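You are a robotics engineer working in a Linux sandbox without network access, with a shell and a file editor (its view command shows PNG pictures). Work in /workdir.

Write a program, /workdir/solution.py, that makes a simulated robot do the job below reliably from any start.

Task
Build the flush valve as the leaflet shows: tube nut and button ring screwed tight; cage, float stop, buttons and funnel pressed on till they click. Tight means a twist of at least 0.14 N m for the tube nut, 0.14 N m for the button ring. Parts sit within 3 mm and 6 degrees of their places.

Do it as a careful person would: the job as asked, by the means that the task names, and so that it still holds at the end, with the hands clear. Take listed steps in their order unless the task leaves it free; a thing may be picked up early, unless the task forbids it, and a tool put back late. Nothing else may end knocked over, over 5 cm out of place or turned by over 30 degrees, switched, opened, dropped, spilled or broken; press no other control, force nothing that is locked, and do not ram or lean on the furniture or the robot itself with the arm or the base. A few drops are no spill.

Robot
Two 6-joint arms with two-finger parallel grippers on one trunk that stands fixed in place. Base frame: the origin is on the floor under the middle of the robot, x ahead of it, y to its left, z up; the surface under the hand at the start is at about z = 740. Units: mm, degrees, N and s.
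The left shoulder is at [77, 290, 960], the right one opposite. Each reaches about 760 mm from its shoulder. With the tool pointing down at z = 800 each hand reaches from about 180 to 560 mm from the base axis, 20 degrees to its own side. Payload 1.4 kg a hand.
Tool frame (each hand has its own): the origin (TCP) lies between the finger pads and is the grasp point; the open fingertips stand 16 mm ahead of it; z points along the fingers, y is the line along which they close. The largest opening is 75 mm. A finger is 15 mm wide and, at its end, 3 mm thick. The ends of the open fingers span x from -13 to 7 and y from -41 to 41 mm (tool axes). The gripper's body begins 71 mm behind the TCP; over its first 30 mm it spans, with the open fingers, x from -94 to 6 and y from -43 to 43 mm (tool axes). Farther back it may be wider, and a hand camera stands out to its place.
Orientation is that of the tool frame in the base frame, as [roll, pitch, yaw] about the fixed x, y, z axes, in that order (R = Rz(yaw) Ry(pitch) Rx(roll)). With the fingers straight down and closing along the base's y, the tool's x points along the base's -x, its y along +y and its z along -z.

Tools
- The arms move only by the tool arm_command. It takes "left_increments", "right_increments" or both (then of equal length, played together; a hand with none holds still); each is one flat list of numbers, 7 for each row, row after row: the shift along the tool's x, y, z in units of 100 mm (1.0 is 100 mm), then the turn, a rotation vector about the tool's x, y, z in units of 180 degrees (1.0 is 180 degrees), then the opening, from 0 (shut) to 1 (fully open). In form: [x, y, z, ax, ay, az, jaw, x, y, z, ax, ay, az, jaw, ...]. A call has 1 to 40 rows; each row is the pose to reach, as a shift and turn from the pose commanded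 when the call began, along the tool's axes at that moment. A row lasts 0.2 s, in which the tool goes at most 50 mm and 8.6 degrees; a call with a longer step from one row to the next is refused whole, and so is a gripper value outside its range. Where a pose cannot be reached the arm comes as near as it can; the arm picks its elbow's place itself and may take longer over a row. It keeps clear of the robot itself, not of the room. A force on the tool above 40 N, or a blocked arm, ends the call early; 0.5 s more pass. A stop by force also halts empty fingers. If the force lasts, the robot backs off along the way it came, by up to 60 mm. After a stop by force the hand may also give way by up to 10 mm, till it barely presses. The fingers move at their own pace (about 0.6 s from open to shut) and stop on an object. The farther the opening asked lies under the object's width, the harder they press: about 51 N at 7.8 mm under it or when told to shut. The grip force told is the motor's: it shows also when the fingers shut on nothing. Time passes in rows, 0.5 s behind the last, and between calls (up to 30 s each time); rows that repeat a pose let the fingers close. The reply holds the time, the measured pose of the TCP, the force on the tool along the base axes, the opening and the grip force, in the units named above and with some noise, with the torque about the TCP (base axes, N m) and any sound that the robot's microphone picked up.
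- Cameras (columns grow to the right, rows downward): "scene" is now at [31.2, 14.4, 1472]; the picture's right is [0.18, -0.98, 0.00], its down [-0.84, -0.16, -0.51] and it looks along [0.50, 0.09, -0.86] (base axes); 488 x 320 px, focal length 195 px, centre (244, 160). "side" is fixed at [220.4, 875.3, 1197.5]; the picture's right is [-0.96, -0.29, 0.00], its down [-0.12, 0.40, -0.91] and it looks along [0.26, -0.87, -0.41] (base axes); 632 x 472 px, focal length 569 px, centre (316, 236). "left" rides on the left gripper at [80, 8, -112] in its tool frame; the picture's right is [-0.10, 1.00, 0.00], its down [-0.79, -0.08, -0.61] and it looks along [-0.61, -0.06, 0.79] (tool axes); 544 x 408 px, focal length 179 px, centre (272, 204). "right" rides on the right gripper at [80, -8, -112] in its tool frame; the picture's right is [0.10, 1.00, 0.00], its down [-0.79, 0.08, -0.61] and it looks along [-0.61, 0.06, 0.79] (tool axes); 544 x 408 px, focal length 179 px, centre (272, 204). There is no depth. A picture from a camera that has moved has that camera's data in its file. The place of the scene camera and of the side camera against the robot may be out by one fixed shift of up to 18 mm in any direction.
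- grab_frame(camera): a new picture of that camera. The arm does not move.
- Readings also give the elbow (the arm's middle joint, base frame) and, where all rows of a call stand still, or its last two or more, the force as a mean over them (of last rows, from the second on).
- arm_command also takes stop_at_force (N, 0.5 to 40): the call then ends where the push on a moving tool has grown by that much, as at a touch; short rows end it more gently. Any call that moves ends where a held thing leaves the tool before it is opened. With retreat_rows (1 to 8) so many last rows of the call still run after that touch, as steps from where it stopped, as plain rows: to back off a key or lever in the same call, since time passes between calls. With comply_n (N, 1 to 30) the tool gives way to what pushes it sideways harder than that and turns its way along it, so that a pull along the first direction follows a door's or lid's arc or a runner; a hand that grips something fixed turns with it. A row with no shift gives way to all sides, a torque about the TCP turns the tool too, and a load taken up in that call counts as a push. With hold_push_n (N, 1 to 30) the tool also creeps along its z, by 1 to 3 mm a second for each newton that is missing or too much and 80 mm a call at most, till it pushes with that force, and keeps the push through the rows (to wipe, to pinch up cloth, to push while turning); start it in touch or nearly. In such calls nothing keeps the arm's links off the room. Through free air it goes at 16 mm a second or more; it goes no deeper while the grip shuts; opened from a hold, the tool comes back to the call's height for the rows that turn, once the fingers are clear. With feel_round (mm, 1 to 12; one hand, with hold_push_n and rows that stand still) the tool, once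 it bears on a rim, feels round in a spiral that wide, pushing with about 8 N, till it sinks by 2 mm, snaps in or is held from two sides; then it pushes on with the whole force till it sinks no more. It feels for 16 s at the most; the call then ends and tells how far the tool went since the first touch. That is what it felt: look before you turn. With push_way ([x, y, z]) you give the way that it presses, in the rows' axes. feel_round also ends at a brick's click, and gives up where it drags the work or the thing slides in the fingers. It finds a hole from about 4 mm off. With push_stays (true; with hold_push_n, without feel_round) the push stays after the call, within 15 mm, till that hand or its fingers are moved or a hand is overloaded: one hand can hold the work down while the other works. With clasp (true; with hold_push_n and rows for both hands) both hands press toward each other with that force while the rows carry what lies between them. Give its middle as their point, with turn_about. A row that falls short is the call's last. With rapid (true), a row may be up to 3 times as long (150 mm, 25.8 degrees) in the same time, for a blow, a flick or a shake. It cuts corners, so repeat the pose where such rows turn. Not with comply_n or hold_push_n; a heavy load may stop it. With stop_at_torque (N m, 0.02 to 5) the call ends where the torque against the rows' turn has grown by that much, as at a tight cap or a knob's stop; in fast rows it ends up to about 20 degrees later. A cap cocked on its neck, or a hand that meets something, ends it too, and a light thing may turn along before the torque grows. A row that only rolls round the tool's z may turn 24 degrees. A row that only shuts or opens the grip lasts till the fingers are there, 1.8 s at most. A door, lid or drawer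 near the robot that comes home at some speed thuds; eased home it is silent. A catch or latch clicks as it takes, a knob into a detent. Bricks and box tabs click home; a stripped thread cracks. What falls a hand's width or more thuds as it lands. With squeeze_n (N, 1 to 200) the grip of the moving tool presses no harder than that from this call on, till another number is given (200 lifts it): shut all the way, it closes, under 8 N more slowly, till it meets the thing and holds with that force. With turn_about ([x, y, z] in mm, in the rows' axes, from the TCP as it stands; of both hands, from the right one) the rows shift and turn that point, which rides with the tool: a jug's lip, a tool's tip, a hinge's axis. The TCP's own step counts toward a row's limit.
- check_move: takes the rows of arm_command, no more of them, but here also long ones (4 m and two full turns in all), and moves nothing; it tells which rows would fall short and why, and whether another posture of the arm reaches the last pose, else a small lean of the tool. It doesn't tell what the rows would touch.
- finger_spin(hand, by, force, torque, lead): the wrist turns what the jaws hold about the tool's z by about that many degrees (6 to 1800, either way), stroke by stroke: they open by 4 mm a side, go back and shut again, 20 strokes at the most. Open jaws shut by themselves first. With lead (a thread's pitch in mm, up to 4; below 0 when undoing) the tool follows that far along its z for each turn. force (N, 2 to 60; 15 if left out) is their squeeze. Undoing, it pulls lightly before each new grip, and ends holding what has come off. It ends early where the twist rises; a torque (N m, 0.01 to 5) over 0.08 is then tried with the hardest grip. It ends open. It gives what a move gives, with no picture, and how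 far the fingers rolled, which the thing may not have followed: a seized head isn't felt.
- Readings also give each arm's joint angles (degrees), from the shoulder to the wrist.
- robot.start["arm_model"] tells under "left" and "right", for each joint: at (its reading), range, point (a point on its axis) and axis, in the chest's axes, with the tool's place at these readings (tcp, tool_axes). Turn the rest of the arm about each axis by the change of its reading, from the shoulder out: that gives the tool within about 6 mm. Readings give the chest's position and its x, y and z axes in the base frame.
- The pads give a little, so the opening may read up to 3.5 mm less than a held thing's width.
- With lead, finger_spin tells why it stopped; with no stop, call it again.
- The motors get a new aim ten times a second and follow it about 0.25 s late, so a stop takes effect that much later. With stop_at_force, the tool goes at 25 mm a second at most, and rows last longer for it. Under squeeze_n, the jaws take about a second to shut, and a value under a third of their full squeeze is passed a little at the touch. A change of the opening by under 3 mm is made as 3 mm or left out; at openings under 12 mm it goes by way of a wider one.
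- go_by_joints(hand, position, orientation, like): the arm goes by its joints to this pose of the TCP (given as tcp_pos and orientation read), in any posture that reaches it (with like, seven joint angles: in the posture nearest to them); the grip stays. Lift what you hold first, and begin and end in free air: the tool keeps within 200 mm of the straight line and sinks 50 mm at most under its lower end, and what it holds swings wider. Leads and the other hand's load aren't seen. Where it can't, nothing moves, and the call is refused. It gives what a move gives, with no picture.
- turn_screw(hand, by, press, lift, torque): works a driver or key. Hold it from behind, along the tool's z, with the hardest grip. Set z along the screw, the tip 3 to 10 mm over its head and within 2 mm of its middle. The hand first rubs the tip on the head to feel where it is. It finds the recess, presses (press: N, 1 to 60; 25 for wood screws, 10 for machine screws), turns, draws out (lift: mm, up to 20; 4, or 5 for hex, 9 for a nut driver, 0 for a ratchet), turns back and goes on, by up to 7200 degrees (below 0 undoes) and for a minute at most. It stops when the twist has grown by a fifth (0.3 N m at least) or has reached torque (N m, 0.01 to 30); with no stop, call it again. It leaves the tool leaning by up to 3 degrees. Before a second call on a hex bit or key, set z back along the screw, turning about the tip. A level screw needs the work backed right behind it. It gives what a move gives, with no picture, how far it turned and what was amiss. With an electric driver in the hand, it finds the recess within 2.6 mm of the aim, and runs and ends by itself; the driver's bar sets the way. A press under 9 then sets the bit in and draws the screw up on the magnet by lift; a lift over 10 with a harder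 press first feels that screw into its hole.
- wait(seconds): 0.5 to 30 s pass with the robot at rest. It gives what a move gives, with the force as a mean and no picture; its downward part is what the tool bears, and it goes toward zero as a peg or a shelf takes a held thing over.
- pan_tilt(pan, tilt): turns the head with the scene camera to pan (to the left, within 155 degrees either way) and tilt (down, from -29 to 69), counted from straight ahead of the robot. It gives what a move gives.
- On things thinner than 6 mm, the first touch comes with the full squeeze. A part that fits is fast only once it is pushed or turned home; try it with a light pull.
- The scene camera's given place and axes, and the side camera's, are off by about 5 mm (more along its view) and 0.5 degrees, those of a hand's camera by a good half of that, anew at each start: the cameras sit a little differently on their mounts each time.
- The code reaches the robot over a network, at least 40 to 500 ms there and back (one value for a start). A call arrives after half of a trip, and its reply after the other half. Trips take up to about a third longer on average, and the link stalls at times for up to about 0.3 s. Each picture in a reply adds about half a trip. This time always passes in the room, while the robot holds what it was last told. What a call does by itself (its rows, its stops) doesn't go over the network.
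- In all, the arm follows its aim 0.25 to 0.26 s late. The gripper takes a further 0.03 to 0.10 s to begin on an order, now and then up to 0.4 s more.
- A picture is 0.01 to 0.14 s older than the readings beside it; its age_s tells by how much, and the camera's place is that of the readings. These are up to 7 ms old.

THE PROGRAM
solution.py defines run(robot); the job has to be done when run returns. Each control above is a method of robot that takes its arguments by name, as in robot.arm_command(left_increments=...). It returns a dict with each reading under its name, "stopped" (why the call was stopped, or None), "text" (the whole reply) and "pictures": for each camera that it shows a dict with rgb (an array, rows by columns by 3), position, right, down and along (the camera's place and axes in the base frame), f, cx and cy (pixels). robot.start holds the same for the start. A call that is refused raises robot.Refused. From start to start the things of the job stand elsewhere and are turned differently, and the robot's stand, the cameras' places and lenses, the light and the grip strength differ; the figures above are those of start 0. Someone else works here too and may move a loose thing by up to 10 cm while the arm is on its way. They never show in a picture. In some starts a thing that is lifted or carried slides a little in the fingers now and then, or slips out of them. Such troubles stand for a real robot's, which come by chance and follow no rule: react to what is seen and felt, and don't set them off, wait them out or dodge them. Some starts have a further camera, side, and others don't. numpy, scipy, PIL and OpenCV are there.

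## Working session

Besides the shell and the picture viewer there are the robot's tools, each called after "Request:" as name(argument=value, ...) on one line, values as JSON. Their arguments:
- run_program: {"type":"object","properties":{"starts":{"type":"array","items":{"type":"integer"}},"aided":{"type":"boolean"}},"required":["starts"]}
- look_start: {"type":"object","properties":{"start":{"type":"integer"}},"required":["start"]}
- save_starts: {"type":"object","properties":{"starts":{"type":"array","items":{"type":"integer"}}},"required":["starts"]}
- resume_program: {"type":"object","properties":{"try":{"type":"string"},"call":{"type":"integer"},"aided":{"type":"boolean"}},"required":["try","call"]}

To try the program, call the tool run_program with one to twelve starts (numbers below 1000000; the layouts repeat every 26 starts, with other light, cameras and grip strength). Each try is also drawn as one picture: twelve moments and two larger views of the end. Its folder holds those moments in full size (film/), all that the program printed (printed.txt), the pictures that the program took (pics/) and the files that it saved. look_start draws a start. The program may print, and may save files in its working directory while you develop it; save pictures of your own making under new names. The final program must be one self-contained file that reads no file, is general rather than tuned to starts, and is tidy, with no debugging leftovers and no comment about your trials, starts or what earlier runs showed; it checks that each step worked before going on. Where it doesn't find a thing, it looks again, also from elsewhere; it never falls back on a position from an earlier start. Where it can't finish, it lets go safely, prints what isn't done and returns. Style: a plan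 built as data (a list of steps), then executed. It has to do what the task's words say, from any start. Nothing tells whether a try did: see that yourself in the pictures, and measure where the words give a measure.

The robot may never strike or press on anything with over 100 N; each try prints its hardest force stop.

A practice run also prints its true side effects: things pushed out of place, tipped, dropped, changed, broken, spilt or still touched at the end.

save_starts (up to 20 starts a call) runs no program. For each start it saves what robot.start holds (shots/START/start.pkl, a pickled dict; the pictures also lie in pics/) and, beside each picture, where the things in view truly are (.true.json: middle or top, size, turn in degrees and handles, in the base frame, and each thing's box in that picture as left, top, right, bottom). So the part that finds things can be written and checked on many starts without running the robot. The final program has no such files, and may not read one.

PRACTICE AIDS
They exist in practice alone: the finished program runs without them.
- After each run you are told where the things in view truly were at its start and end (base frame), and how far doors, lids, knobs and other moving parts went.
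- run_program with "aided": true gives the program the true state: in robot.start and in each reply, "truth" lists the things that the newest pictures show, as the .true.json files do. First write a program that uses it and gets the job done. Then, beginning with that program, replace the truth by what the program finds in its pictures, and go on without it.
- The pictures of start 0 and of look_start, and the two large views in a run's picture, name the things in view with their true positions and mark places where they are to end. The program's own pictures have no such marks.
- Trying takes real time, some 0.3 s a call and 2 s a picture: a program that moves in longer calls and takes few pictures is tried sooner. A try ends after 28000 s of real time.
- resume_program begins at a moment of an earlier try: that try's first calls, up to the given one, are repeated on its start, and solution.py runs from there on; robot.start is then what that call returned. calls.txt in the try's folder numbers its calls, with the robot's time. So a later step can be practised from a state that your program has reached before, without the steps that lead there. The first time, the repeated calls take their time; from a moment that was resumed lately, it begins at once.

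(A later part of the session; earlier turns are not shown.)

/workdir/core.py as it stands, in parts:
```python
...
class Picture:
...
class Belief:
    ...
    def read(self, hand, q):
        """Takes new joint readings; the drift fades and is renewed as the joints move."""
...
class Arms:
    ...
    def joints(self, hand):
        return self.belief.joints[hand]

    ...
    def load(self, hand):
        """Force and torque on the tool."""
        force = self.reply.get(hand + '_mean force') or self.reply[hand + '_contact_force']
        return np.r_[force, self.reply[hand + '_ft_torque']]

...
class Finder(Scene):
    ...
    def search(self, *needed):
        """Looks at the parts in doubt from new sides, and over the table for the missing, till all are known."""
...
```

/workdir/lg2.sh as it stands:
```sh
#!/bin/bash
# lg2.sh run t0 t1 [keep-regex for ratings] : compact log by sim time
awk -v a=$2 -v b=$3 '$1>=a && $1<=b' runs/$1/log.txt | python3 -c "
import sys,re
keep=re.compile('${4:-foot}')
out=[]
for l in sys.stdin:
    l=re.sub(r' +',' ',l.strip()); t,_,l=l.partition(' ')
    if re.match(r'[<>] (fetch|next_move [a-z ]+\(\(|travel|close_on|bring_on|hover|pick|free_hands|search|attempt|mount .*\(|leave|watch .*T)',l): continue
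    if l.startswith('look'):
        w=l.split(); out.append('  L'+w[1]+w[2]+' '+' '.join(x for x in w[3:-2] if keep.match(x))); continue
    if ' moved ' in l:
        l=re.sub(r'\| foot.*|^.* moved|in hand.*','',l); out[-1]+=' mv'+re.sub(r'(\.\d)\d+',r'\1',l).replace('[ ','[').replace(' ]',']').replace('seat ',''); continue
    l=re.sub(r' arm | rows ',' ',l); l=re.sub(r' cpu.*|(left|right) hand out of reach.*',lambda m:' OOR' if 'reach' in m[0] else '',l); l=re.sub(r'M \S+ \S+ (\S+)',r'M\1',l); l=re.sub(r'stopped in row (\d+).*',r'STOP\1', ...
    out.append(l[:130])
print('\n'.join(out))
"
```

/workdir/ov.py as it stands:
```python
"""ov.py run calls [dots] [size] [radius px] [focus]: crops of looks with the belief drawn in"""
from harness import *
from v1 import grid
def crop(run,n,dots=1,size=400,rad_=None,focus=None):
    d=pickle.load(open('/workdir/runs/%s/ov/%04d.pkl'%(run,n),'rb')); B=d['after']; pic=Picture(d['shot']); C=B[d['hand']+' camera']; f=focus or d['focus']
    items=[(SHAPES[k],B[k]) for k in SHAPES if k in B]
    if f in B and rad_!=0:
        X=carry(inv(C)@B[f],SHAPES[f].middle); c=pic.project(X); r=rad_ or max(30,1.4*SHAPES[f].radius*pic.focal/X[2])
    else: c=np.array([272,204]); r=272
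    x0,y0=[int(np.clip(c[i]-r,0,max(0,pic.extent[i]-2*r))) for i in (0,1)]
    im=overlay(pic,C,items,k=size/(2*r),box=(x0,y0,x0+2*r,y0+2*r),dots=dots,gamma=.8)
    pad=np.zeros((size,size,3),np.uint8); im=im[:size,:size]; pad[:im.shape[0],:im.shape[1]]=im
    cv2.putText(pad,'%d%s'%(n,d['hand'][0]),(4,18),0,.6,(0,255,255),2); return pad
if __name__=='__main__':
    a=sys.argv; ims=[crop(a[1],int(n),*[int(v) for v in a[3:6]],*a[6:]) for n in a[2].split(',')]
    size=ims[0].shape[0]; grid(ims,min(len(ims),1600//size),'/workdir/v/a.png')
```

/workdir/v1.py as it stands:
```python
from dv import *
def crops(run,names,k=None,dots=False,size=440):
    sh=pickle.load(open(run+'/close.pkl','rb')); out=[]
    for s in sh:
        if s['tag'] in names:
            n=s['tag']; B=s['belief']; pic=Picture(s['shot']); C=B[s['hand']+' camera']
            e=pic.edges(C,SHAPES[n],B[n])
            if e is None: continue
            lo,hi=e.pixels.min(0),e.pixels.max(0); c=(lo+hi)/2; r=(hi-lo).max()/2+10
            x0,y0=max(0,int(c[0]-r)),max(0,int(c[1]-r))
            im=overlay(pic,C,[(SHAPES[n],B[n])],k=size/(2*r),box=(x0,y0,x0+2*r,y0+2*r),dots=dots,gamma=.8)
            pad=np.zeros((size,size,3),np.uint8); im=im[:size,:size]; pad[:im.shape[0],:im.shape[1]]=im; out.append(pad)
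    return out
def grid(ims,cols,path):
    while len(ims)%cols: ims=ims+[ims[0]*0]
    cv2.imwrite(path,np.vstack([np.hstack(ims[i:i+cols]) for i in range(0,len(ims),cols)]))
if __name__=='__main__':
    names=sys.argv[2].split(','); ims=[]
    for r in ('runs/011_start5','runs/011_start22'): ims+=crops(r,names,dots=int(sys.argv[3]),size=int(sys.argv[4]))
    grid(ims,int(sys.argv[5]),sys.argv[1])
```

Request:
run_program(starts=[56,70,72,73,75,89,90], aided=true)

```text
start 56: the program ran to its end; ended at 1635 s after 1211 calls; force stops 0; side effects: none; picture: runs/032_start56/film.png
truly, at the start (base frame, mm): valve foot middle [483.0, 337.0, 790.0], turned -88.0 degrees; valve seal middle [261.0, 14.0, 747.0], turned -24.0 degrees; valve piston middle [353.0, 227.0, 774.0], turned 78.0 degrees; ring float middle [468.0, 13.0, 755.0], turned -15.0 degrees; overflow tube middle [466.0, -152.0, 807.0], turned -57.0 degrees; side float middle [620.0, 308.0, 754.0], turned 163.0 degrees; valve cover middle [341.0, -97.0, 755.0], turned -166.0 degrees; tube nut middle [336.0, -363.0, 747.0], turned 164.0 degrees; valve cage middle [350.0, 321.0, 768.0], turned -107.0 degrees; float stop middle [465.0, 81.0, 748.0], turned 170.0 degrees; button ring middle [462.0, -227.0, 747.0], turned 32.0 degrees; large flush button middle [529.0, -103.0, 749.0], turned -143.0 degrees; small flush button middle [511.0, -294.0, 747.0], turned 48.0 degrees; overflow funnel middle [371.0, -252.0, 753.0], turned 130.0 degrees
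truly, at the end (base frame, mm): valve foot middle [320.0, 59.0, 790.0], turned 85.0 degrees; valve seal middle [319.0, 49.0, 763.0], turned -110.0 degrees; valve piston middle [319.0, 50.0, 804.0], turned 49.0 degrees; ring float middle [319.0, 50.0, 789.0], turned -86.0 degrees; overflow tube middle [325.0, 114.0, 823.0], turned 37.0 degrees; side float middle [314.0, 1.0, 804.0], turned -81.0 degrees; valve cover middle [321.0, 76.0, 864.0], turned 84.0 degrees; tube nut middle [325.0, 114.0, 772.0], turned 38.0 degrees; valve cage middle [319.0, 50.0, 806.0], turned -5.0 degrees; float stop middle [314.0, 0.0, 837.0], turned 108.0 degrees; button ring middle [319.0, 50.0, 870.0], turned 96.0 degrees; large flush button middle [317.0, 40.0, 880.0], turned -150.0 degrees; small flush button middle [320.0, 62.0, 880.0], turned -48.0 degrees; overflow funnel middle [325.0, 114.0, 891.0], turned -112.0 degrees
663 Trouble: the seal has slipped out of the fingers
942 Trouble: the left hand does not get round the side float
949 Trouble: the left hand does not get round the side float
1634 UNDONE [] calls 1211 cpu 299

start 70: the program ran to its end; ended at 1666 s after 1258 calls; force stops 0; side effects: none; picture: runs/032_start70/film.png
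truly, at the start (base frame, mm): valve foot middle [451.0, -110.0, 790.0], turned 7.0 degrees; valve seal middle [609.0, 85.0, 747.0], turned -3.0 degrees; valve piston middle [564.0, 3.0, 774.0], turned -142.0 degrees; ring float middle [406.0, -18.0, 755.0], turned 98.0 degrees; overflow tube middle [531.0, -331.0, 807.0], turned -115.0 degrees; side float middle [336.0, 142.0, 754.0], turned 150.0 degrees; valve cover middle [326.0, -302.0, 755.0], turned 147.0 degrees; tube nut middle [577.0, -94.0, 747.0], turned 25.0 degrees; valve cage middle [509.0, 154.0, 768.0], turned 117.0 degrees; float stop middle [466.0, -27.0, 748.0], turned -147.0 degrees; button ring middle [444.0, -410.0, 747.0], turned -154.0 degrees; large flush button middle [633.0, -230.0, 749.0], turned 149.0 degrees; small flush button middle [508.0, -460.0, 747.0], turned 79.0 degrees; overflow funnel middle [718.0, -351.0, 753.0], turned -133.0 degrees
truly, at the end (base frame, mm): valve foot middle [330.0, -42.0, 790.0], turned -87.0 degrees; valve seal middle [330.0, -33.0, 763.0], turned -1.0 degrees; valve piston middle [330.0, -34.0, 804.0], turned 132.0 degrees; ring float middle [330.0, -33.0, 789.0], turned -118.0 degrees; overflow tube middle [332.0, -97.0, 823.0], turned -149.0 degrees; side float middle [327.0, 16.0, 804.0], turned -66.0 degrees; valve cover middle [331.0, -59.0, 864.0], turned -88.0 degrees; tube nut middle [333.0, -97.0, 772.0], turned 30.0 degrees; valve cage middle [330.0, -33.0, 806.0], turned 79.0 degrees; float stop middle [327.0, 17.0, 837.0], turned -109.0 degrees; button ring middle [330.0, -33.0, 870.0], turned -30.0 degrees; large flush button middle [330.0, -23.0, 880.0], turned -107.0 degrees; small flush button middle [330.0, -45.0, 880.0],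 turned 51.0 degrees; overflow funnel middle [333.0, -97.0, 891.0], turned -143.0 degrees
1666 UNDONE [] calls 1258 cpu 315

start 72: the program ran to its end; ended at 2352 s after 1516 calls; force stops 0; side effects: none; picture: runs/032_start72/film.png
truly, at the start (base frame, mm): valve foot middle [602.0, 216.0, 790.0], turned -28.0 degrees; valve seal middle [444.0, -150.0, 747.0], turned -59.0 degrees; valve piston middle [462.0, 26.0, 774.0], turned 93.0 degrees; ring float middle [380.0, 290.0, 755.0], turned 130.0 degrees; overflow tube middle [617.0, -325.0, 807.0], turned -87.0 degrees; side float middle [686.0, 91.0, 754.0], turned -144.0 degrees; valve cover middle [587.0, -200.0, 755.0], turned 16.0 degrees; tube nut middle [340.0, -158.0, 747.0], turned -121.0 degrees; valve cage middle [589.0, 49.0, 768.0], turned 172.0 degrees; float stop middle [500.0, -52.0, 748.0], turned 101.0 degrees; button ring middle [397.0, -332.0, 747.0], turned -100.0 degrees; large flush button middle [497.0, -439.0, 749.0], turned 3.0 degrees; small flush button middle [401.0, -212.0, 747.0], turned -143.0 degrees; overflow funnel middle [460.0, -510.0, 753.0], turned 56.0 degrees
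truly, at the end (base frame, mm): valve foot middle [370.0, 120.0, 790.0], turned 72.0 degrees; valve seal middle [367.0, 112.0, 763.0], turned -7.0 degrees; valve piston middle [368.0, 112.0, 804.0], turned 76.0 degrees; ring float middle [368.0, 112.0, 789.0], turned 66.0 degrees; overflow tube middle [388.0, 172.0, 823.0], turned -15.0 degrees; side float middle [352.0, 64.0, 804.0], turned -86.0 degrees; valve cover middle [376.0, 136.0, 864.0], turned 71.0 degrees; tube nut middle [388.0, 172.0, 772.0], turned -30.0 degrees; valve cage middle [368.0, 111.0, 806.0], turned -25.0 degrees; float stop middle [352.0, 64.0, 837.0], turned -108.0 degrees; button ring middle [367.0, 111.0, 870.0], turned 29.0 degrees; large flush button middle [364.0, 102.0, 880.0], turned 166.0 degrees; small flush button middle [371.0, 123.0, 880.0], turned -158.0 degrees; overflow funnel middle [388.0, 172.0, 891.0], turned 150.0 degrees
314 Trouble: the nut sticks on its way down
1197 Trouble: the float stop is not where it was
1988 Trouble: the small button does not go on
2120 Trouble: the small button has not clicked
2352 UNDONE [] calls 1516 cpu 398

start 73: the program ran to its end; ended at 1642 s after 1192 calls; force stops 0; side effects: none; picture: runs/032_start73/film.png
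truly, at the start (base frame, mm): valve foot middle [459.0, 70.0, 790.0], turned 104.0 degrees; valve seal middle [414.0, 221.0, 747.0], turned 62.0 degrees; valve piston middle [485.0, 444.0, 774.0], turned 57.0 degrees; ring float middle [329.0, 47.0, 755.0], turned 146.0 degrees; overflow tube middle [568.0, -26.0, 807.0], turned -119.0 degrees; side float middle [512.0, 253.0, 754.0], turned -77.0 degrees; valve cover middle [337.0, -192.0, 755.0], turned 90.0 degrees; tube nut middle [258.0, -237.0, 747.0], turned 41.0 degrees; valve cage middle [373.0, 405.0, 768.0], turned 70.0 degrees; float stop middle [416.0, 334.0, 748.0], turned -50.0 degrees; button ring middle [353.0, -308.0, 747.0], turned 60.0 degrees; large flush button middle [363.0, -11.0, 749.0], turned 174.0 degrees; small flush button middle [422.0, -89.0, 747.0], turned 61.0 degrees; overflow funnel middle [549.0, -277.0, 753.0], turned 104.0 degrees
truly, at the end (base frame, mm): valve foot middle [335.0, 56.0, 790.0], turned 85.0 degrees; valve seal middle [334.0, 47.0, 763.0], turned 144.0 degrees; valve piston middle [334.0, 47.0, 804.0], turned 12.0 degrees; ring float middle [333.0, 46.0, 789.0], turned 131.0 degrees; overflow tube middle [339.0, 110.0, 823.0], turned -161.0 degrees; side float middle [330.0, -3.0, 804.0], turned 104.0 degrees; valve cover middle [336.0, 73.0, 864.0], turned 85.0 degrees; tube nut middle [339.0, 111.0, 772.0], turned -75.0 degrees; valve cage middle [334.0, 47.0, 806.0], turned 6.0 degrees; float stop middle [330.0, -3.0, 837.0], turned 163.0 degrees; button ring middle [334.0, 47.0, 870.0], turned -57.0 degrees; large flush button middle [333.0, 37.0, 880.0], turned -114.0 degrees; small flush button middle [335.0, 59.0, 880.0], turned -51.0 degrees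; overflow funnel middle [339.0, 111.0, 891.0], turned 177.0 degrees
287 Trouble: no free way for the right hand
308 Trouble: no free way for the right hand
308 Trouble: no free way for the right hand
308 Trouble: no free way for the right hand
645 Trouble: the seal has slipped out of the fingers
666 Trouble: the seal is not on its base
1470 Trouble: the small button has not clicked
1642 UNDONE [] calls 1192 cpu 329

start 75: the program ran to its end; ended at 1884 s after 1215 calls; force stops 0; side effects: none; picture: runs/032_start75/film.png
truly, at the start (base frame, mm): valve foot middle [563.0, -182.0, 790.0], turned 37.0 degrees; valve seal middle [663.0, -6.0, 747.0], turned 120.0 degrees; valve piston middle [695.0, 256.0, 774.0], turned 103.0 degrees; ring float middle [579.0, 203.0, 755.0], turned -107.0 degrees; overflow tube middle [446.0, -295.0, 807.0], turned -150.0 degrees; side float middle [500.0, -43.0, 754.0], turned 62.0 degrees; valve cover middle [454.0, -136.0, 755.0], turned -148.0 degrees; tube nut middle [419.0, 38.0, 747.0], turned -114.0 degrees; valve cage middle [527.0, 60.0, 768.0], turned -158.0 degrees; float stop middle [572.0, -46.0, 748.0], turned 84.0 degrees; button ring middle [293.0, -206.0, 747.0], turned -37.0 degrees; large flush button middle [494.0, -282.0, 749.0], turned -132.0 degrees; small flush button middle [338.0, -11.0, 747.0], turned 130.0 degrees; overflow funnel middle [321.0, -334.0, 753.0], turned -40.0 degrees
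truly, at the end (base frame, mm): valve foot middle [314.0, -101.0, 790.0], turned -110.0 degrees; valve seal middle [317.0, -93.0, 763.0], turned -138.0 degrees; valve piston middle [317.0, -93.0, 804.0], turned -7.0 degrees; ring float middle [316.0, -93.0, 789.0], turned 135.0 degrees; overflow tube middle [295.0, -153.0, 823.0], turned -135.0 degrees; side float middle [333.0, -45.0, 804.0], turned 15.0 degrees; valve cover middle [308.0, -117.0, 864.0], turned -111.0 degrees; tube nut middle [295.0, -153.0, 772.0], turned 2.0 degrees; valve cage middle [317.0, -93.0, 806.0], turned -60.0 degrees; float stop middle [334.0, -46.0, 837.0], turned -73.0 degrees; button ring middle [317.0, -93.0, 870.0], turned 109.0 degrees; large flush button middle [321.0, -84.0, 880.0], turned -8.0 degrees; small flush button middle [313.0, -104.0, 880.0], turned -52.0 degrees; overflow funnel middle [295.0, -153.0, 891.0], turned 57.0 degrees
399 Trouble: the nut sticks on its way down
1805 Trouble: the funnel has not clicked
1848 Trouble: the funnel has not clicked
1884 UNDONE [] calls 1215 cpu 295

start 89: the program ran to its end; ended at 1512 s after 1217 calls; force stops 0; side effects: none; picture: runs/032_start89/film.png
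truly, at the start (base frame, mm): valve foot middle [483.0, 98.0, 790.0], turned -61.0 degrees; valve seal middle [441.0, 230.0, 747.0], turned -165.0 degrees; valve piston middle [335.0, 334.0, 774.0], turned -110.0 degrees; ring float middle [362.0, 147.0, 755.0], turned -112.0 degrees; overflow tube middle [416.0, -125.0, 807.0], turned -56.0 degrees; side float middle [472.0, -75.0, 754.0], turned 96.0 degrees; valve cover middle [380.0, -240.0, 755.0], turned 3.0 degrees; tube nut middle [532.0, -139.0, 747.0], turned 163.0 degrees; valve cage middle [464.0, 340.0, 768.0], turned -30.0 degrees; float stop middle [382.0, 412.0, 748.0], turned 103.0 degrees; button ring middle [286.0, -320.0, 747.0], turned 6.0 degrees; large flush button middle [322.0, 26.0, 749.0], turned 77.0 degrees; small flush button middle [542.0, -337.0, 747.0], turned -118.0 degrees; overflow funnel middle [603.0, -291.0, 753.0], turned 114.0 degrees; leaflet middle [717.0, 145.0, 873.0], turned -97.0 degrees
truly, at the end (base frame, mm): valve foot middle [329.0, 58.0, 790.0], turned 81.0 degrees; valve seal middle [327.0, 48.0, 763.0], turned -69.0 degrees; valve piston middle [327.0, 49.0, 804.0], turned -179.0 degrees; ring float middle [326.0, 49.0, 789.0], turned 132.0 degrees; overflow tube middle [337.0, 112.0, 823.0], turned -105.0 degrees; side float middle [319.0, 0.0, 804.0], turned -85.0 degrees; valve cover middle [331.0, 75.0, 864.0], turned 80.0 degrees; tube nut middle [337.0, 112.0, 772.0], turned 46.0 degrees; valve cage middle [327.0, 49.0, 806.0], turned 28.0 degrees; float stop middle [319.0, -1.0, 837.0], turned -42.0 degrees; button ring middle [326.0, 49.0, 870.0], turned -1.0 degrees; large flush button middle [325.0, 39.0, 880.0], turned 112.0 degrees; small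 flush button middle [328.0, 61.0, 880.0], turned -62.0 degrees; overflow funnel middle [337.0, 112.0, 891.0], turned 170.0 degrees
1512 UNDONE [] calls 1217 cpu 297

start 90: the program ran to its end; ended at 2157 s after 1297 calls; force stops 0; side effects: none; picture: runs/032_start90/film.png
truly, at the start (base frame, mm): valve foot middle [459.0, 155.0, 790.0], turned -165.0 degrees; valve seal middle [306.0, 421.0, 747.0], turned 73.0 degrees; valve piston middle [343.0, 610.0, 774.0], turned -119.0 degrees; ring float middle [554.0, 428.0, 755.0], turned -134.0 degrees; overflow tube middle [513.0, 6.0, 807.0], turned -85.0 degrees; side float middle [270.0, 314.0, 754.0], turned -16.0 degrees; valve cover middle [390.0, -184.0, 755.0], turned -99.0 degrees; tube nut middle [327.0, 85.0, 747.0], turned -41.0 degrees; valve cage middle [283.0, 233.0, 768.0], turned 93.0 degrees; float stop middle [413.0, 405.0, 748.0], turned 144.0 degrees; button ring middle [421.0, -53.0, 747.0], turned -62.0 degrees; large flush button middle [604.0, 299.0, 749.0], turned -98.0 degrees; small flush button middle [315.0, 26.0, 747.0], turned -102.0 degrees; overflow funnel middle [298.0, -57.0, 753.0], turned -39.0 degrees
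truly, at the end (base frame, mm): valve foot middle [268.0, -62.0, 790.0], turned -94.0 degrees; valve seal middle [270.0, -53.0, 763.0], turned 62.0 degrees; valve piston middle [269.0, -53.0, 804.0], turned 131.0 degrees; ring float middle [268.0, -53.0, 789.0], turned 97.0 degrees; overflow tube middle [264.0, -117.0, 823.0], turned -24.0 degrees; side float middle [273.0, -3.0, 804.0], turned 20.0 degrees; valve cover middle [266.0, -79.0, 864.0], turned -96.0 degrees; tube nut middle [264.0, -117.0, 772.0], turned -69.0 degrees; valve cage middle [269.0, -53.0, 806.0], turned 11.0 degrees; float stop middle [273.0, -3.0, 837.0], turned 104.0 degrees; button ring middle [268.0, -53.0, 870.0], turned 112.0 degrees; large flush button middle [280.0, -51.0, 883.0], turned 60.0 degrees; small flush button middle [267.0, -65.0, 880.0], turned 53.0 degrees; overflow funnel middle [376.0, -306.0, 753.0], turned -43.0 degrees
1856 Trouble: the large button has not clicked
1907 Trouble: the fingers missed the large button
1949 Trouble: the large button is not on its base
2084 Trouble: no grasp brings the large button nearer to its place
2108 Trouble: no grasp brings the large button nearer to its place
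2126 Trouble: no grasp brings the large button nearer to its place
2145 Trouble: no grasp brings the large button nearer to its place
2157 UNDONE ['large button', 'funnel'] calls 1297 cpu 354
```

```bash
cd /workdir
./lg2.sh 032_start90 1770 1950 'laon|coer' | cut -c1-150 | head -130
```

```text
#1085 l 2 292.6 -39.9 932.9 F -6 4 -2 M-0.01 jaw 23.6 0.1
#1086 l 1 {sq: 200} 292.4 -40.3 933.3 F 2 -1 -0 M-0.02 jaw 32.5 0.0
#1087 l 31 608.6 289.4 790.4 F 2 -0 -0 M0.06 jaw 32.5 0.2
  Ll#1089 laon:75 mv [7.5 3. -0.] 
#1090 l 4 613.0 297.9 776.3 F 9 -3 -0 M0.03 jaw 32.5 0.0
#1091 l 4 616.4 297.3 759.6 F 2 -0 0 M0.03 jaw 32.5 0.1
  Ll#1093 laon:62 mv [2.9 -1.9 -0.] 
#1094 l 2 615.5 294.9 757.8 F 0 1 1 M-0.02 jaw 32.5 0.1
  Ll#1096 laon:58 mv [0.1 -0.4 -0.] 
#1097 l 1 {sq: 35} 613.3 295.5 757.2 F 1 -0 -1 M-0.01 jaw 19.9 30.7
#1098 l 4 613.5 296.0 785.8 F 6 -1 -1 M0.01 jaw 19.9 31.0
  Ll#1100 laon:89 mv [-0.5 -0.2 0.2] 
> park right
#1101 r 14 197.7 -449.6 993.5 F -1 2 -0 M-0.03 jaw 64.3 0.2
#1102 l 29 293.4 -17.0 929.7 F -1 -0 1 M0.02 jaw 19.9 31.0
#1103 l 3 298.7 -20.1 914.7 F 0 0 2 M0.03 jaw 19.9 30.1
#1104 r 13 332.7 -126.8 832.6 F -2 -1 -0 M0.03 jaw 64.3 0.2
< watch (right)
  Ll#1105 coer:65 laon:68 mv [-0.7 1.5 -2.] off [-0.3 1.1 22.6] tilt [-0.3 0.2] 
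  Lr#1107 coer:58 laon:41 mv [-0.4 -0.4 1.4] off [0.0 0.7 24.0] tilt [-0.3 0.3] 
#1108 l 4 298.4 -21.0 903.2 F 0 0 -0 M-0.01 jaw 19.9 30.6
  Ll#1110 coer:69 laon:79 mv [0.9 0.9 -0.1] off [0.2 1.8 13.0] tilt [-0.2 -0.] 
  Lr#1111 coer:57 laon:48 mv [2.5 3.4 1.7] off [-3.9 3.1 14.7] tilt [-2.1 0.9] 
#1112 l 3 294.1 -23.4 899.1 F 2 0 -0 M-0.02 jaw 19.9 31.0
  Ll#1113 coer:57 laon:84 mv [-2.4 -3.5 -2.3] off [3.3 -1.3 8.3] tilt [-5.1 2.3] 
  Lr#1115 coer:61 laon:64 mv [-0.4 -0.1 4.4] off [4.0 -1.8 12.8] tilt [-3.1 1.2] 
#1116 l 3 297.3 -21.3 901.6 F 4 -2 0 M-0.05 jaw 19.9 30.7
  Ll#1117 coer:51 laon:62 mv [0.4 0.5 -0.3] off [0.1 1.3 13.8] tilt [0.1 -0.3] 
  Lr#1119 coer:59 laon:18 mv [-0. 0. 0.] off [0.1 1.2 13.8] tilt [0.1 -0.4] 
#1120 l 8 296.2 -19.9 893.2 F 1 0 4 M0.00 jaw 19.9 31.1
  Ll#1122 coer:61 laon:65 mv [-0.2 -0. -0.1] off [-0.0 -0.6 5.7] tilt [-0.3 -0.4] 
  Lr#1123 coer:61 laon:28 mv [-0. -0.1 -0.] off [-0.0 -0.7 5.7] tilt [-0.3 -0.4] 
> press left large button
#1124 l 1 {sq: 200} 296.0 -20.0 893.2 F 2 -1 3 M-0.01 jaw 19.9 57.6
#1125 l 4 297.2 -19.3 892.0 F -0 1 11 M-0.02 jaw 19.9 57.1
#1126 l 4 297.8 -18.7 890.9 F 1 -0 20 M0.00 jaw 19.9 57.1
#1127 l 4 297.5 -18.9 890.4 F -1 1 25 M-0.04 jaw 19.9 57.6
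#1128 l 4 296.5 -16.5 886.1 F -0 0 28 M0.04 jaw 19.9 57.7
#1129 l 4 297.0 -15.9 884.9 F 1 -1 32 M0.03 jaw 19.9 57.1
#1130 l 4 297.4 -15.5 884.6 F -0 -0 36 M0.08 jaw 19.9 57.5
#1131 l 4 289.8 -24.3 897.6 F -1 -1 39 M-0.04 jaw 19.8 57.1 STOP4
#1132 l 5 290.2 -24.1 897.4 F 1 -1 5 M0.04 jaw 19.8 57.3
#1133 l 3 290.2 -24.1 897.4 F 1 -1 4 M0.00 jaw 19.8 57.4
#1134 l 1 {sq: 200} 295.9 -20.0 892.2 F 0 0 2 M-0.02 jaw 28.8 0.1
#1135 l 4 299.4 -14.9 905.2 F 1 0 -2 M-0.01 jaw 28.8 0.0
> look_on_base large button (left,right) (9)
  Ll#1138 coer:80 laon:38 mv [-9.3 -4.5 0.1] off [-0.5 -0.4 9.0] tilt [-2.6 -2.8] 
  Lr#1138 coer:48 laon:0 mv [-1.3 -1.5 -0.] off [-0.5 -0.4 8.9] tilt [-2.5 -2.9] 
< look_on_base True
PRINT Trouble: the large button has not clicked
> mount large button
slow route 2.4 4
#1139 r 40 178.6 -181.4 1469.9 F -0 -1 2 M-0.01 jaw 64.3 0.0  OOR
#1140 r 30 207.8 -178.1 938.6 F 1 -0 0 M-0.01 jaw 64.3 0.0
> look_on_base large button {right} (8.95)
  Lr#1141 coer:59 laon:25 mv [-0.1 0.1 0.] off [0. -0. 8.9] tilt [0. -0.] 
< look_on_base False
#1142 r 2 206.9 -178.8 938.0 F -1 -2 -2 M0.09 jaw 64.3 0.1
> look_on_base large button {right} (8.95)
  Lr#1143 coer:56 laon:35 mv [-0.3 0.4 -0.4] off [-0.3 -0.3 8.5] tilt [-0.3 0.1] 
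< look_on_base True
> regrip large button
> park left
#1144 l 3 299.1 -14.9 934.0 F -0 0 -2 M-0.01 jaw 28.8 0.1
#1145 l 15 196.7 438.4 1011.4 F 1 0 2 M0.09 jaw 28.8 0.1
> seize right large button G(h13 l5) 90.00 200
#1146 r 1 {sq: 200} 207.6 -178.5 938.1 F 0 0 1 M0.01 jaw 29.2 0.0
#1147 r 23 271.4 -38.5 928.4 F -1 -2 -1 M-0.05 jaw 29.2 0.1
  Lr#1149 coer:67 laon:0 mv [-0.1 -0.1 0.] off [-0.3 -0.3 8.5] tilt [-0.3 0.1] 
#1150 r 4 270.1 -38.8 909.1 F 1 1 2 M0.03 jaw 29.2 0.0
  Lr#1151 coer:67 laon:0 mv [0.1 0. -0.] off [-0.3 -0.3 8.5] tilt [-0.3 0.1] 
#1152 r 2 270.0 -38.9 908.9 F -0 -2 1 M0.03 jaw 29.2 0.7
  Lr#1153 coer:66 laon:0 mv [0. 0. -0.] off [-0.3 -0.3 8.5] tilt [-0.3 0.1] 
#1154 r 2 270.6 -39.0 908.7 F -1 -1 2 M0.01 jaw 29.2 0.5
  Lr#1155 coer:66 laon:0 mv [0. 0. -0.] off [-0.3 -0.3 8.5] tilt [-0.3 0.1] 
#1156 r 2 270.5 -39.0 907.0 F 1 0 0 M0.02 jaw 29.2 0.1
  Lr#1158 coer:64 laon:0 mv [-0. 0. -0.] off [-0.3 -0.3 8.5] tilt [-0.3 0.1] 
#1159 r 1 {sq: 200} 272.0 -37.7 913.8 F 1 1 3 M0.02 jaw 0.0 40.7
PRINT Trouble: the fingers missed the large button
#1160 r 1 {sq: 35} 271.9 -37.8 913.7 F 0 0 3 M-0.01 jaw 0.0 41.2
#1161 r 3 271.4 -38.7 913.0 F -1 -1 0 M0.00 jaw 0.0 41.4
#1162 r 1 {sq: 200} 270.8 -38.9 913.1 F 1 1 3 M0.03 jaw 28.9 0.0
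#1163 r 4 268.3 -41.9 942.6 F -0 1 -1 M0.01 jaw 28.9 0.1
> lose foot
> park left
> park right
#1164 r 17 201.7 -451.0 1002.6 F 3 -2 2 M0.04 jaw 28.9 0.2
> relocate
slow route 2.2 3
#1165 r 38 186.8 161.4 960.6 F 0 0 1 M0.03 jaw 28.9 0.1
  Lr#1166 coer:31 laon:36 mv [-5.7 1.5 0.] off [-0.1 -0.4 8.5] tilt [-0.6 0.2] 
  Lr#1166 coer:82 laon:0 mv [-0.3 0.5 -0.] off [-0.1 -0.4 8.5] tilt [-0.7 0.2] 
  Lr#1166 coer:80 laon:0 mv [3.6 0.1 0.] off [-0.1 -0.4 8.5] tilt [-0.6 0.2] 
  Lr#1166 coer:74 laon:0 mv [6.7 1.9 0.] off [-0.1 -0.4 8.6] tilt [-0.6 0.2] 
  Lr#1166 coer:67 mv [8.3 3. 0.1] off [-0.1 -0.4 8.6] tilt [-0.6 0.2] 
  Lr#1166 coer:57 mv [8.4 6.4 0.1] off [-0.1 -0.4 8.6] tilt [-0.6 0.2] 
  Lr#1166 coer:42 mv [8.6 7.7 0.1] off [-0.1 -0.5 8.7] tilt [-0.5 0.1] 
  Lr#1166 coer:22 mv [6.4 10.8 0.] off [-0.1 -0.4 8.6] tilt [-0.6 0.2] 
  Lr#1166 coer:50 mv [4.6 14.3 0.] off [-0.1 -0.4 8.6] tilt [-0.6 0.2] 
  Lr#1166 coer:0 mv [2.6 16.2 0.1] off [-0.1 -0.4 8.6] tilt [-0.6 0.2] 
  Lr#1166 coer:0 mv [0.5 16.1 0.1] off [-0.1 -0.4 8.6] tilt [-0.6 0.2] 
  Lr#1166 coer:0 mv [-6.2 5.2 0.] off [-0.1 -0.4 8.5] tilt [-0.6 0.2] 
  Lr#1166 coer:0 mv [-5.4 15.7 0.] off [-0.1 -0.4 8.5] tilt [-0.6 0.2] 
  Lr#1166 coer:40 mv [-7.7 12.4 -0.1] off [-0.1 -0.4 8.5] tilt [-0.7 0.2] 
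  Lr#1166 coer:56 mv [-9.9 10.9 -0.] off [-0.1 -0.4 8.5] tilt [-0.7 0.2] 
  Lr#1166 coer:72 laon:57 mv [-9.3 7. -0.] off [-0.1 -0.3 8.5] tilt [-0.7 0.1] 
  Lr#1166 coer:0 laon:23 mv [0. 0. 0.] off [-0.1 -0.4 8.5] tilt [-0.6 0.2] 
  Lr#1166 coer:16 laon:0 mv [-5.1 1.5 0.] off [-0.1 -0.4 8.5] tilt [-0.6 0.2] 
  Lr#1166 coer:22 laon:0 mv [-2.4 -0.1 0.] off [-0.1 -0.4 8.5] tilt [-0.6 0.2] 
< relocate None
> mount large button
#1167 r 11 373.6 -111.8 894.9 F 1 2 0 M-0.05 jaw 28.9 0.1
> look_on_base large button {right} (8.50)
  Lr#1168 coer:56 laon:0 mv [-2.1 -1. 0.] off [0. 0. 8.5] tilt [0. -0.] 
< look_on_base False
#1169 r 9 390.2 15.5 898.3 F -2 -3 -0 M0.04 jaw 28.9 0.1
> look_on_base large button {right} (8.50)
  Lr#1170 coer:55 laon:0 mv [-0.3 0.3 -0.] off [0. 0. 8.5] tilt [0. -0.] 
< look_on_base False
#1171 r 7 350.5 -136.1 876.7 F 2 1 -0 M-0.02 jaw 28.9 0.1
> look_on_base large button {right} (8.50)
  Lr#1172 coer:57 laon:0 mv [0.1 -0.1 0.] off [0. 0. 8.5] tilt [0. -0.] 
< look_on_base False
#1173 r 8 309.7 87.2 898.0 F -2 -3 -1 M0.04 jaw 28.9 0.0
> look_on_base large button {right} (8.50)
  Lr#1174 coer:67 laon:0 mv [-0.1 0.3 -0.] off [0. 0. 8.5] tilt [0. -0.] 
< look_on_base False
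> lose large button
PRINT Trouble: the large button is not on its base
> park left
```

```bash
cd /workdir && python3 ov.py 032_start90 1105,1107,1110,1111,1113,1115,1117,1119,1122,1123,1138,1151 1 400 45 "large button"
```

```text
(no output)
```

View /workdir/v/a.png

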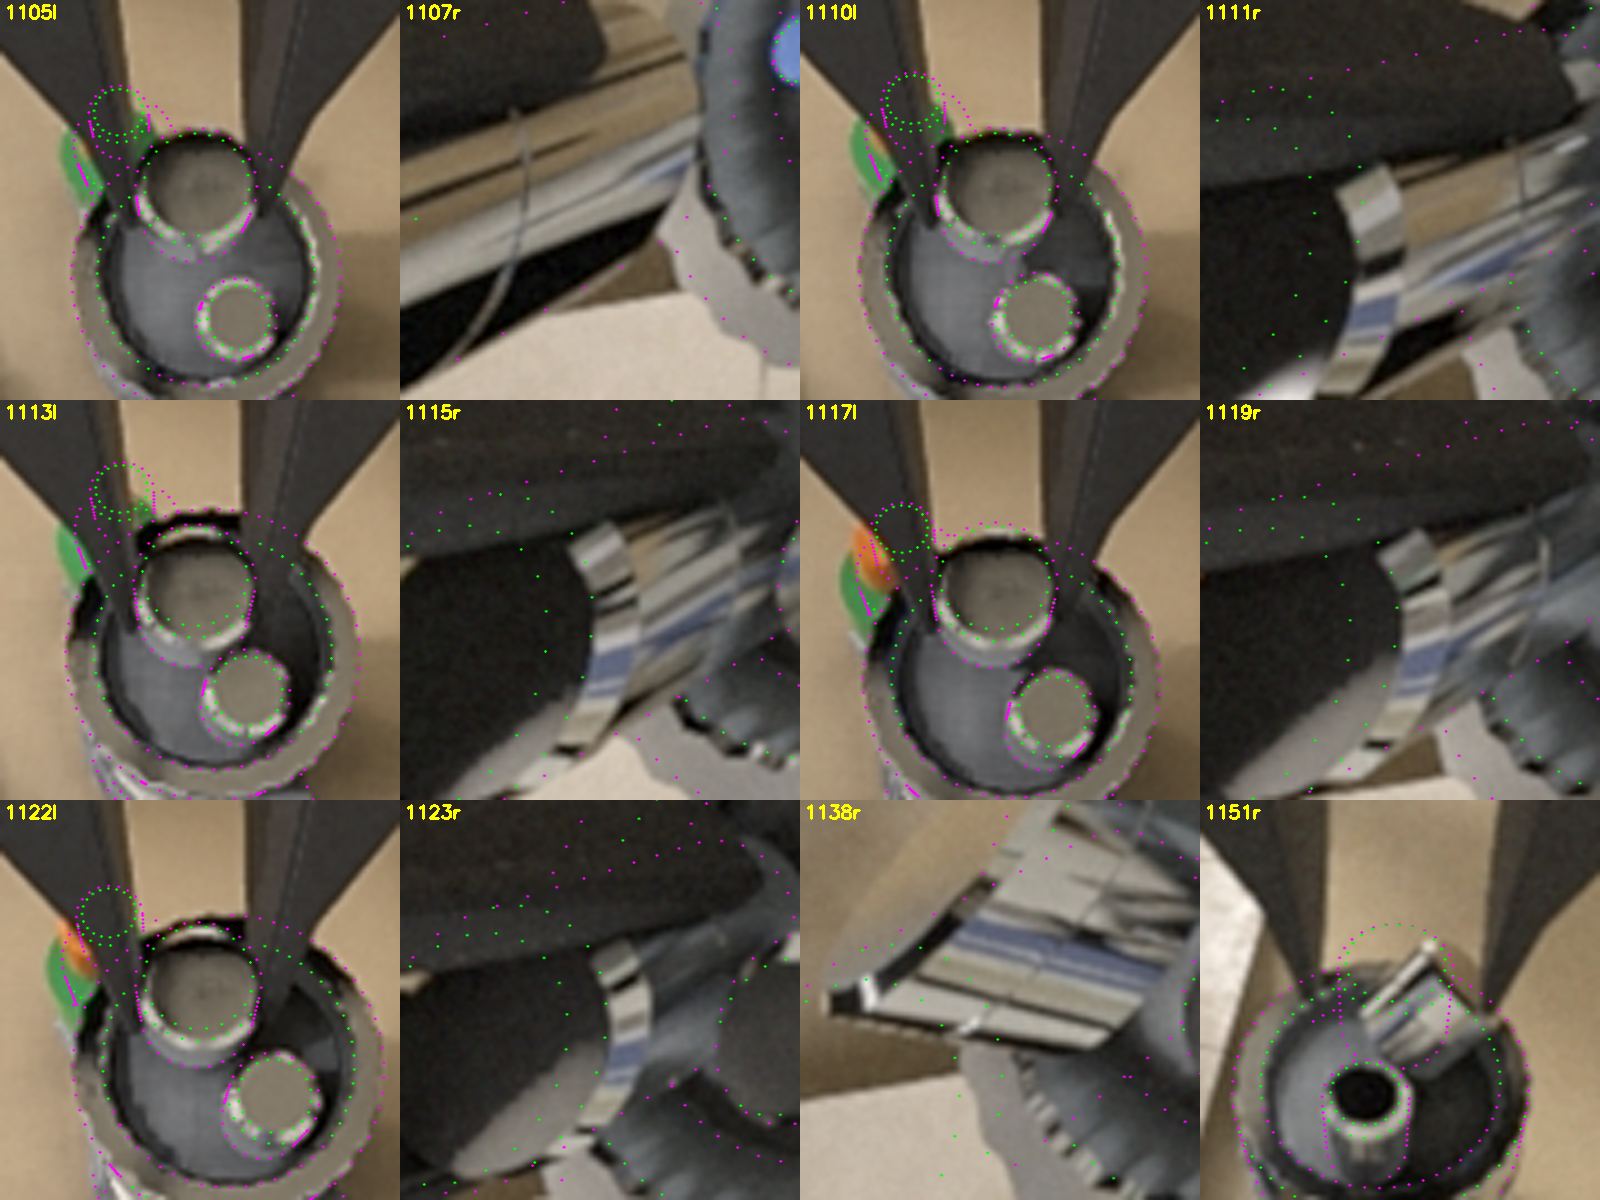

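```bash
cd /workdir && cat > t43.py <<'E'
from harness import *
d=pickle.load(open('runs/032_start90/ov/1107.pkl','rb')); B=d['after']; pic=Picture(d['shot'])
print(pic.focal,B['right camera'][:3,3],B['right camera'][:3,2],B['large button'][:3,3],B['right'][:3,3],B['right'][:3,2],B.joints['right'])
E
python3 t43.py; grep -n "" runs/032_start90/log.txt | awk '$2>=1795 && $2<=1812' | cut -c1-220 | head -30;  python3 ov.py 032_start90 1105,1107 1 600 0
```

```text
179.2 [ 314.83 -134.44  966.26] [ 0.23 -0.   -0.97] [296.66 -44.62 894.47] [ 342.45 -137.55  832.6 ] [-0.41  0.11 -0.91] [20.25 43.69 87.44 68.36 74.83 34.66]
```

View /workdir/v/a.png

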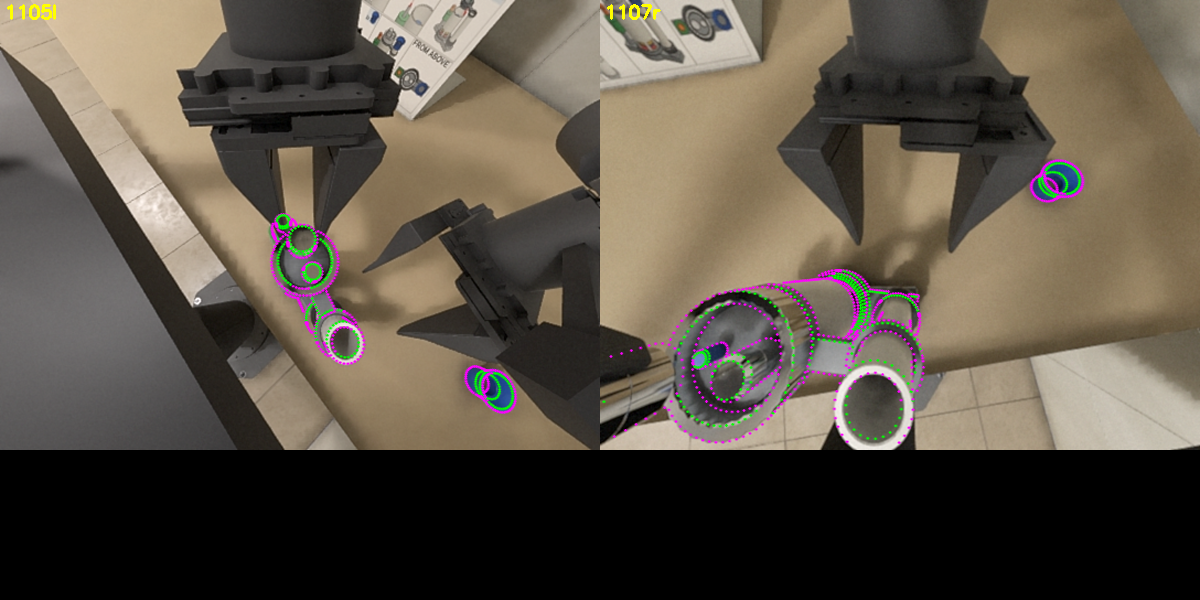

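```bash
cd /workdir && cat > t44.py <<'E'
"""all presses: part, lean, believed offset before, z travel, force at click"""
import re,glob,sys,numpy as np,collections
R=collections.defaultdict(list)
for f in sorted(sum([glob.glob('runs/%s_start*/log.txt'%r) for r in sys.argv[1:]],[])):
    L=open(f).read().split('\n'); lean={}; off=None; F0=None; rate=[]
    for i,l in enumerate(L):
        m=re.search(r'> seize (\w+) ([a-z ]+) G\(h[\d.]+ l([-\d]+)\) ([-\d.]+)( 200)?',l)
        if m: lean[m[2]]=m[1][0]+m[3]+('R' if m[5] else '')
        m=re.search(r'seat off \[([^\]]*)\]',l)
        if m: off=[float(x) for x in m[1].split()]
        m=re.search(r'> press (\w+) ([a-z ]+)',l)
        if m:
            P=[];j=i+1;snap=None
            while '> ' not in L[j][:12]:
                mm=re.search(r'rows \d+ +(?:{.*} )?([-\d.]+) ([-\d.]+) ([-\d.]+) F (\S+) (\S+) (\S+)',L[j])
                if mm: P.append([float(x) for x in mm.groups()])
                if 'snap' in L[j] and snap is None: snap=len(P)-1
                j+=1
            P=np.array(P); k=snap if snap is not None else P[:,5].argmax()
            R[m[2]].append('%s %-6s z%4.1f xy%.1f F0 %2.0f %s F%2.0f dz%5.1f dxy%4.1f'%(f[6:8]+'/'+f[14:16],lean[m[2]],off[2],np.hypot(*off[:2]),P[0,5],'ok  ' if snap is not None else 'FAIL',P[:k+1,5].max(),P[:k+1,2].min()-P[0,2],np.linalg.norm(P[:k+1,:2]-P[0,:2],axis=1).max()))
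for k,v in R.items():
    print(k)
    for a,b in zip(v[::2],v[1::2]+['']): print('  ',a,'  |  ',b)
E
python3 t44.py 029 030 032
```

```text
cage
   29/52 l10    z 2.5 xy0.7 F0  0 ok   F21 dz -2.0 dxy 1.5   |   29/54 r5     z 2.1 xy0.4 F0  2 ok   F26 dz -6.6 dxy 2.9
   29/55 l0     z 1.9 xy0.9 F0  1 ok   F27 dz -6.6 dxy 4.0   |   29/57 r10    z 2.0 xy0.6 F0  2 ok   F22 dz -3.2 dxy 1.2
   29/58 l10    z 2.9 xy0.0 F0  0 ok   F25 dz -7.4 dxy 3.6   |   29/61 r10    z 1.8 xy0.0 F0  2 ok   F26 dz -6.3 dxy 4.5
   30/62 l5     z 2.4 xy0.2 F0  2 ok   F25 dz -5.8 dxy 4.0   |   30/65 l5     z 1.9 xy0.3 F0  2 ok   F22 dz -3.8 dxy 0.9
   30/68 r5     z 1.6 xy0.4 F0  1 ok   F17 dz -4.3 dxy 1.1   |   30/69 l10    z 1.8 xy0.5 F0  2 ok   F16 dz -1.8 dxy 0.5
   32/56 l10    z 1.6 xy0.3 F0  2 ok   F16 dz -2.0 dxy 1.3   |   32/70 r10    z 2.0 xy0.1 F0  2 ok   F22 dz -3.6 dxy 1.4
   32/72 l5     z 1.9 xy1.0 F0  1 ok   F28 dz -8.4 dxy 4.3   |   32/73 l10    z 2.0 xy0.3 F0  2 ok   F22 dz -3.8 dxy 1.8
   32/75 r10    z 1.4 xy0.3 F0  1 ok   F28 dz -8.4 dxy 4.7   |   32/89 l5     z 1.9 xy0.6 F0  1 ok   F29 dz -7.7 dxy 4.2
   32/90 r10    z 1.8 xy0.6 F0  2 ok   F17 dz -3.4 dxy 0.9   |   
float stop
   29/52 l10    z 2.4 xy0.2 F0  1 ok   F24 dz -5.4 dxy 2.0   |   29/54 l10    z 4.3 xy0.2 F0  1 ok   F25 dz -9.2 dxy 4.7
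   29/55 l0     z 4.1 xy0.3 F0  0 ok   F19 dz -7.9 dxy 3.7   |   29/57 l10    z 5.0 xy0.8 F0  0 ok   F25 dz-10.1 dxy 4.9
   29/58 l5     z 0.2 xy0.4 F0 -0 ok   F17 dz -4.5 dxy 1.2   |   29/61 l-5    z 3.0 xy0.2 F0 -0 ok   F25 dz -9.9 dxy 4.7
   30/62 l5     z 2.6 xy0.2 F0  1 ok   F15 dz -6.0 dxy 0.5   |   30/65 l5     z 6.1 xy0.2 F0  1 ok   F 8 dz -7.6 dxy 1.4
   30/68 l-5    z 3.1 xy0.2 F0 -0 ok   F28 dz-11.0 dxy 5.5   |   30/69 l10    z 4.2 xy0.4 F0  1 ok   F17 dz -5.7 dxy 1.9
   32/56 l10    z 2.6 xy0.4 F0  1 ok   F21 dz -3.4 dxy 1.6   |   32/70 r10    z-0.1 xy0.6 F0  1 ok   F22 dz -3.8 dxy 1.1
   32/72 r-20   z-0.2 xy0.5 F0  1 ok   F23 dz -8.2 dxy 4.8   |   32/73 l5     z 3.0 xy0.5 F0  1 ok   F24 dz -8.9 dxy 3.9
   32/75 r-15   z-0.8 xy0.2 F0  2 ok   F16 dz -3.8 dxy 2.1   |   32/89 l5     z 5.7 xy0.3 F0  1 ok   F15 dz -7.2 dxy 1.8
   32/90 l-5    z 2.5 xy0.1 F0  0 ok   F28 dz -8.0 dxy 4.0   |   
small button
   29/52 r-40   z 1.5 xy0.2 F0  1 ok   F21 dz -9.3 dxy 1.9   |   29/54 l-40   z 1.6 xy2.7 F0  1 ok   F17 dz -5.5 dxy 1.0
   29/55 l-40   z 4.2 xy0.2 F0  1 ok   F24 dz-10.9 dxy 4.7   |   29/57 l-40   z 4.2 xy0.5 F0  0 FAIL F30 dz-11.8 dxy 4.3
   29/57 r0     z 1.0 xy0.3 F0 -0 ok   F20 dz -4.8 dxy 3.4   |   29/58 r-40   z 5.7 xy0.8 F0  1 ok   F17 dz -9.0 dxy 1.7
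   29/61 l-40   z 1.4 xy0.4 F0  0 ok   F16 dz -6.2 dxy 1.7   |   30/62 l-40   z 2.3 xy0.9 F0  1 ok   F20 dz -6.8 dxy 2.8
   30/65 r-40   z 2.6 xy1.0 F0  1 ok   F10 dz -4.4 dxy 1.4   |   30/68 r-40   z 2.8 xy3.3 F0  2 ok   F17 dz -6.1 dxy 1.6
   30/69 r-40   z 3.4 xy0.8 F0  1 ok   F22 dz-10.1 dxy 2.4   |   32/56 r-40   z 3.0 xy0.4 F0  0 ok   F26 dz-10.4 dxy 3.9
   32/70 l-40   z 3.8 xy1.6 F0  0 ok   F22 dz -9.3 dxy 2.3   |   32/72 l-40   z 1.4 xy0.8 F0  1 FAIL F34 dz-11.8 dxy 6.0
   32/72 l-10R  z 1.8 xy0.0 F0  1 ok   F20 dz -4.7 dxy 2.6   |   32/73 r-40   z 4.2 xy1.7 F0  2 FAIL F34 dz-15.2 dxy 7.1
   32/73 l-5R   z-0.5 xy0.2 F0 -0 ok   F28 dz -7.7 dxy 3.6   |   32/75 r-40   z 1.3 xy0.6 F0  1 ok   F22 dz -6.2 dxy 2.9
   32/89 r-40   z 3.3 xy2.2 F0  1 ok   F16 dz -6.8 dxy 1.6   |   32/90 l-40   z 1.7 xy0.5 F0  1 ok   F26 dz -7.8 dxy 3.9
large button
   29/52 r10    z 1.5 xy0.4 F0  1 ok   F17 dz -5.0 dxy 0.4   |   29/54 r10    z 3.9 xy0.1 F0  1 ok   F15 dz -6.2 dxy 0.6
   29/55 r30    z 1.3 xy1.3 F0  1 ok   F23 dz-11.8 dxy 5.4   |   29/57 r25    z 1.6 xy0.6 F0  0 ok   F16 dz -3.2 dxy 1.4
   29/58 l10    z 0.9 xy0.6 F0  3 ok   F26 dz -8.2 dxy 3.7   |   29/61 r15    z-7.3 xy9.0 F0  1 ok   F17 dz -4.6 dxy 2.3
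   30/62 r-10   z 1.2 xy0.5 F0 -0 ok   F22 dz -7.5 dxy 3.1   |   30/65 r-40   z 2.7 xy0.8 F0  0 ok   F22 dz -8.7 dxy 3.1
   30/68 r10    z 4.7 xy0.7 F0  1 ok   F25 dz -8.1 dxy 2.7   |   30/69 r-40   z 1.6 xy0.7 F0  1 ok   F19 dz -6.6 dxy 2.3
   32/56 r10    z 1.6 xy0.6 F0  2 ok   F16 dz -3.9 dxy 1.1   |   32/70 r25    z 2.4 xy0.3 F0  1 ok   F26 dz -8.8 dxy 3.4
   32/72 r15    z 2.6 xy0.5 F0 -2 ok   F21 dz -8.2 dxy 2.5   |   32/73 r10    z 1.1 xy1.1 F0  4 ok   F20 dz -4.6 dxy 1.9
   32/75 r10    z 4.5 xy0.3 F0  0 ok   F21 dz -3.6 dxy 1.1   |   32/89 l10    z-8.4 xy2.6 F0  4 ok   F19 dz -3.7 dxy 1.0
   32/90 l-20   z 5.7 xy0.7 F0  3 FAIL F39 dz -8.6 dxy 7.5   |   
funnel
   29/52 l10    z 3.4 xy0.4 F0  1 ok   F24 dz -5.0 dxy 1.6   |   29/54 r5     z 1.5 xy2.6 F0  1 ok   F26 dz-10.0 dxy 2.1
   29/55 l5     z 1.0 xy0.9 F0  0 ok   F24 dz -5.0 dxy 6.4   |   29/57 r5     z 2.6 xy1.1 F0  1 ok   F21 dz -4.8 dxy 1.0
   29/58 l-10   z 1.7 xy0.5 F0  1 ok   F28 dz-13.2 dxy 8.3   |   29/61 r5     z 2.0 xy1.6 F0  0 ok   F21 dz -4.6 dxy 2.1
   30/62 l5     z 6.5 xy3.4 F0  4 ok   F32 dz-15.9 dxy 5.8   |   30/68 r15    z-0.8 xy1.4 F0  2 FAIL F34 dz-14.2 dxy 6.1
   30/68 l0R    z-1.5 xy0.3 F0  0 ok   F16 dz -1.8 dxy 1.5   |   30/69 r20    z 2.2 xy1.5 F0  1 ok   F19 dz -8.7 dxy 2.8
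   32/56 r15    z-1.4 xy1.2 F0 -1 ok   F22 dz -5.3 dxy 2.8   |   32/70 r5     z-1.2 xy2.0 F0  1 ok   F34 dz -7.8 dxy 3.8
   32/72 l5     z 2.5 xy0.3 F0 -0 ok   F23 dz -5.5 dxy 2.1   |   32/73 r15    z 1.6 xy0.6 F0 -1 ok   F 8 dz -5.3 dxy 1.2
   32/75 r5     z 4.2 xy0.2 F0 -0 FAIL F31 dz-11.6 dxy 5.7   |   32/75 r5R    z-1.4 xy0.5 F0  2 FAIL F35 dz -6.7 dxy 3.7
   32/75 r-5R   z-1.7 xy0.7 F0  1 ok   F21 dz -2.6 dxy 1.9   |   32/89 r20    z 0.4 xy0.6 F0 -1 ok   F17 dz -5.3 dxy 3.2
```

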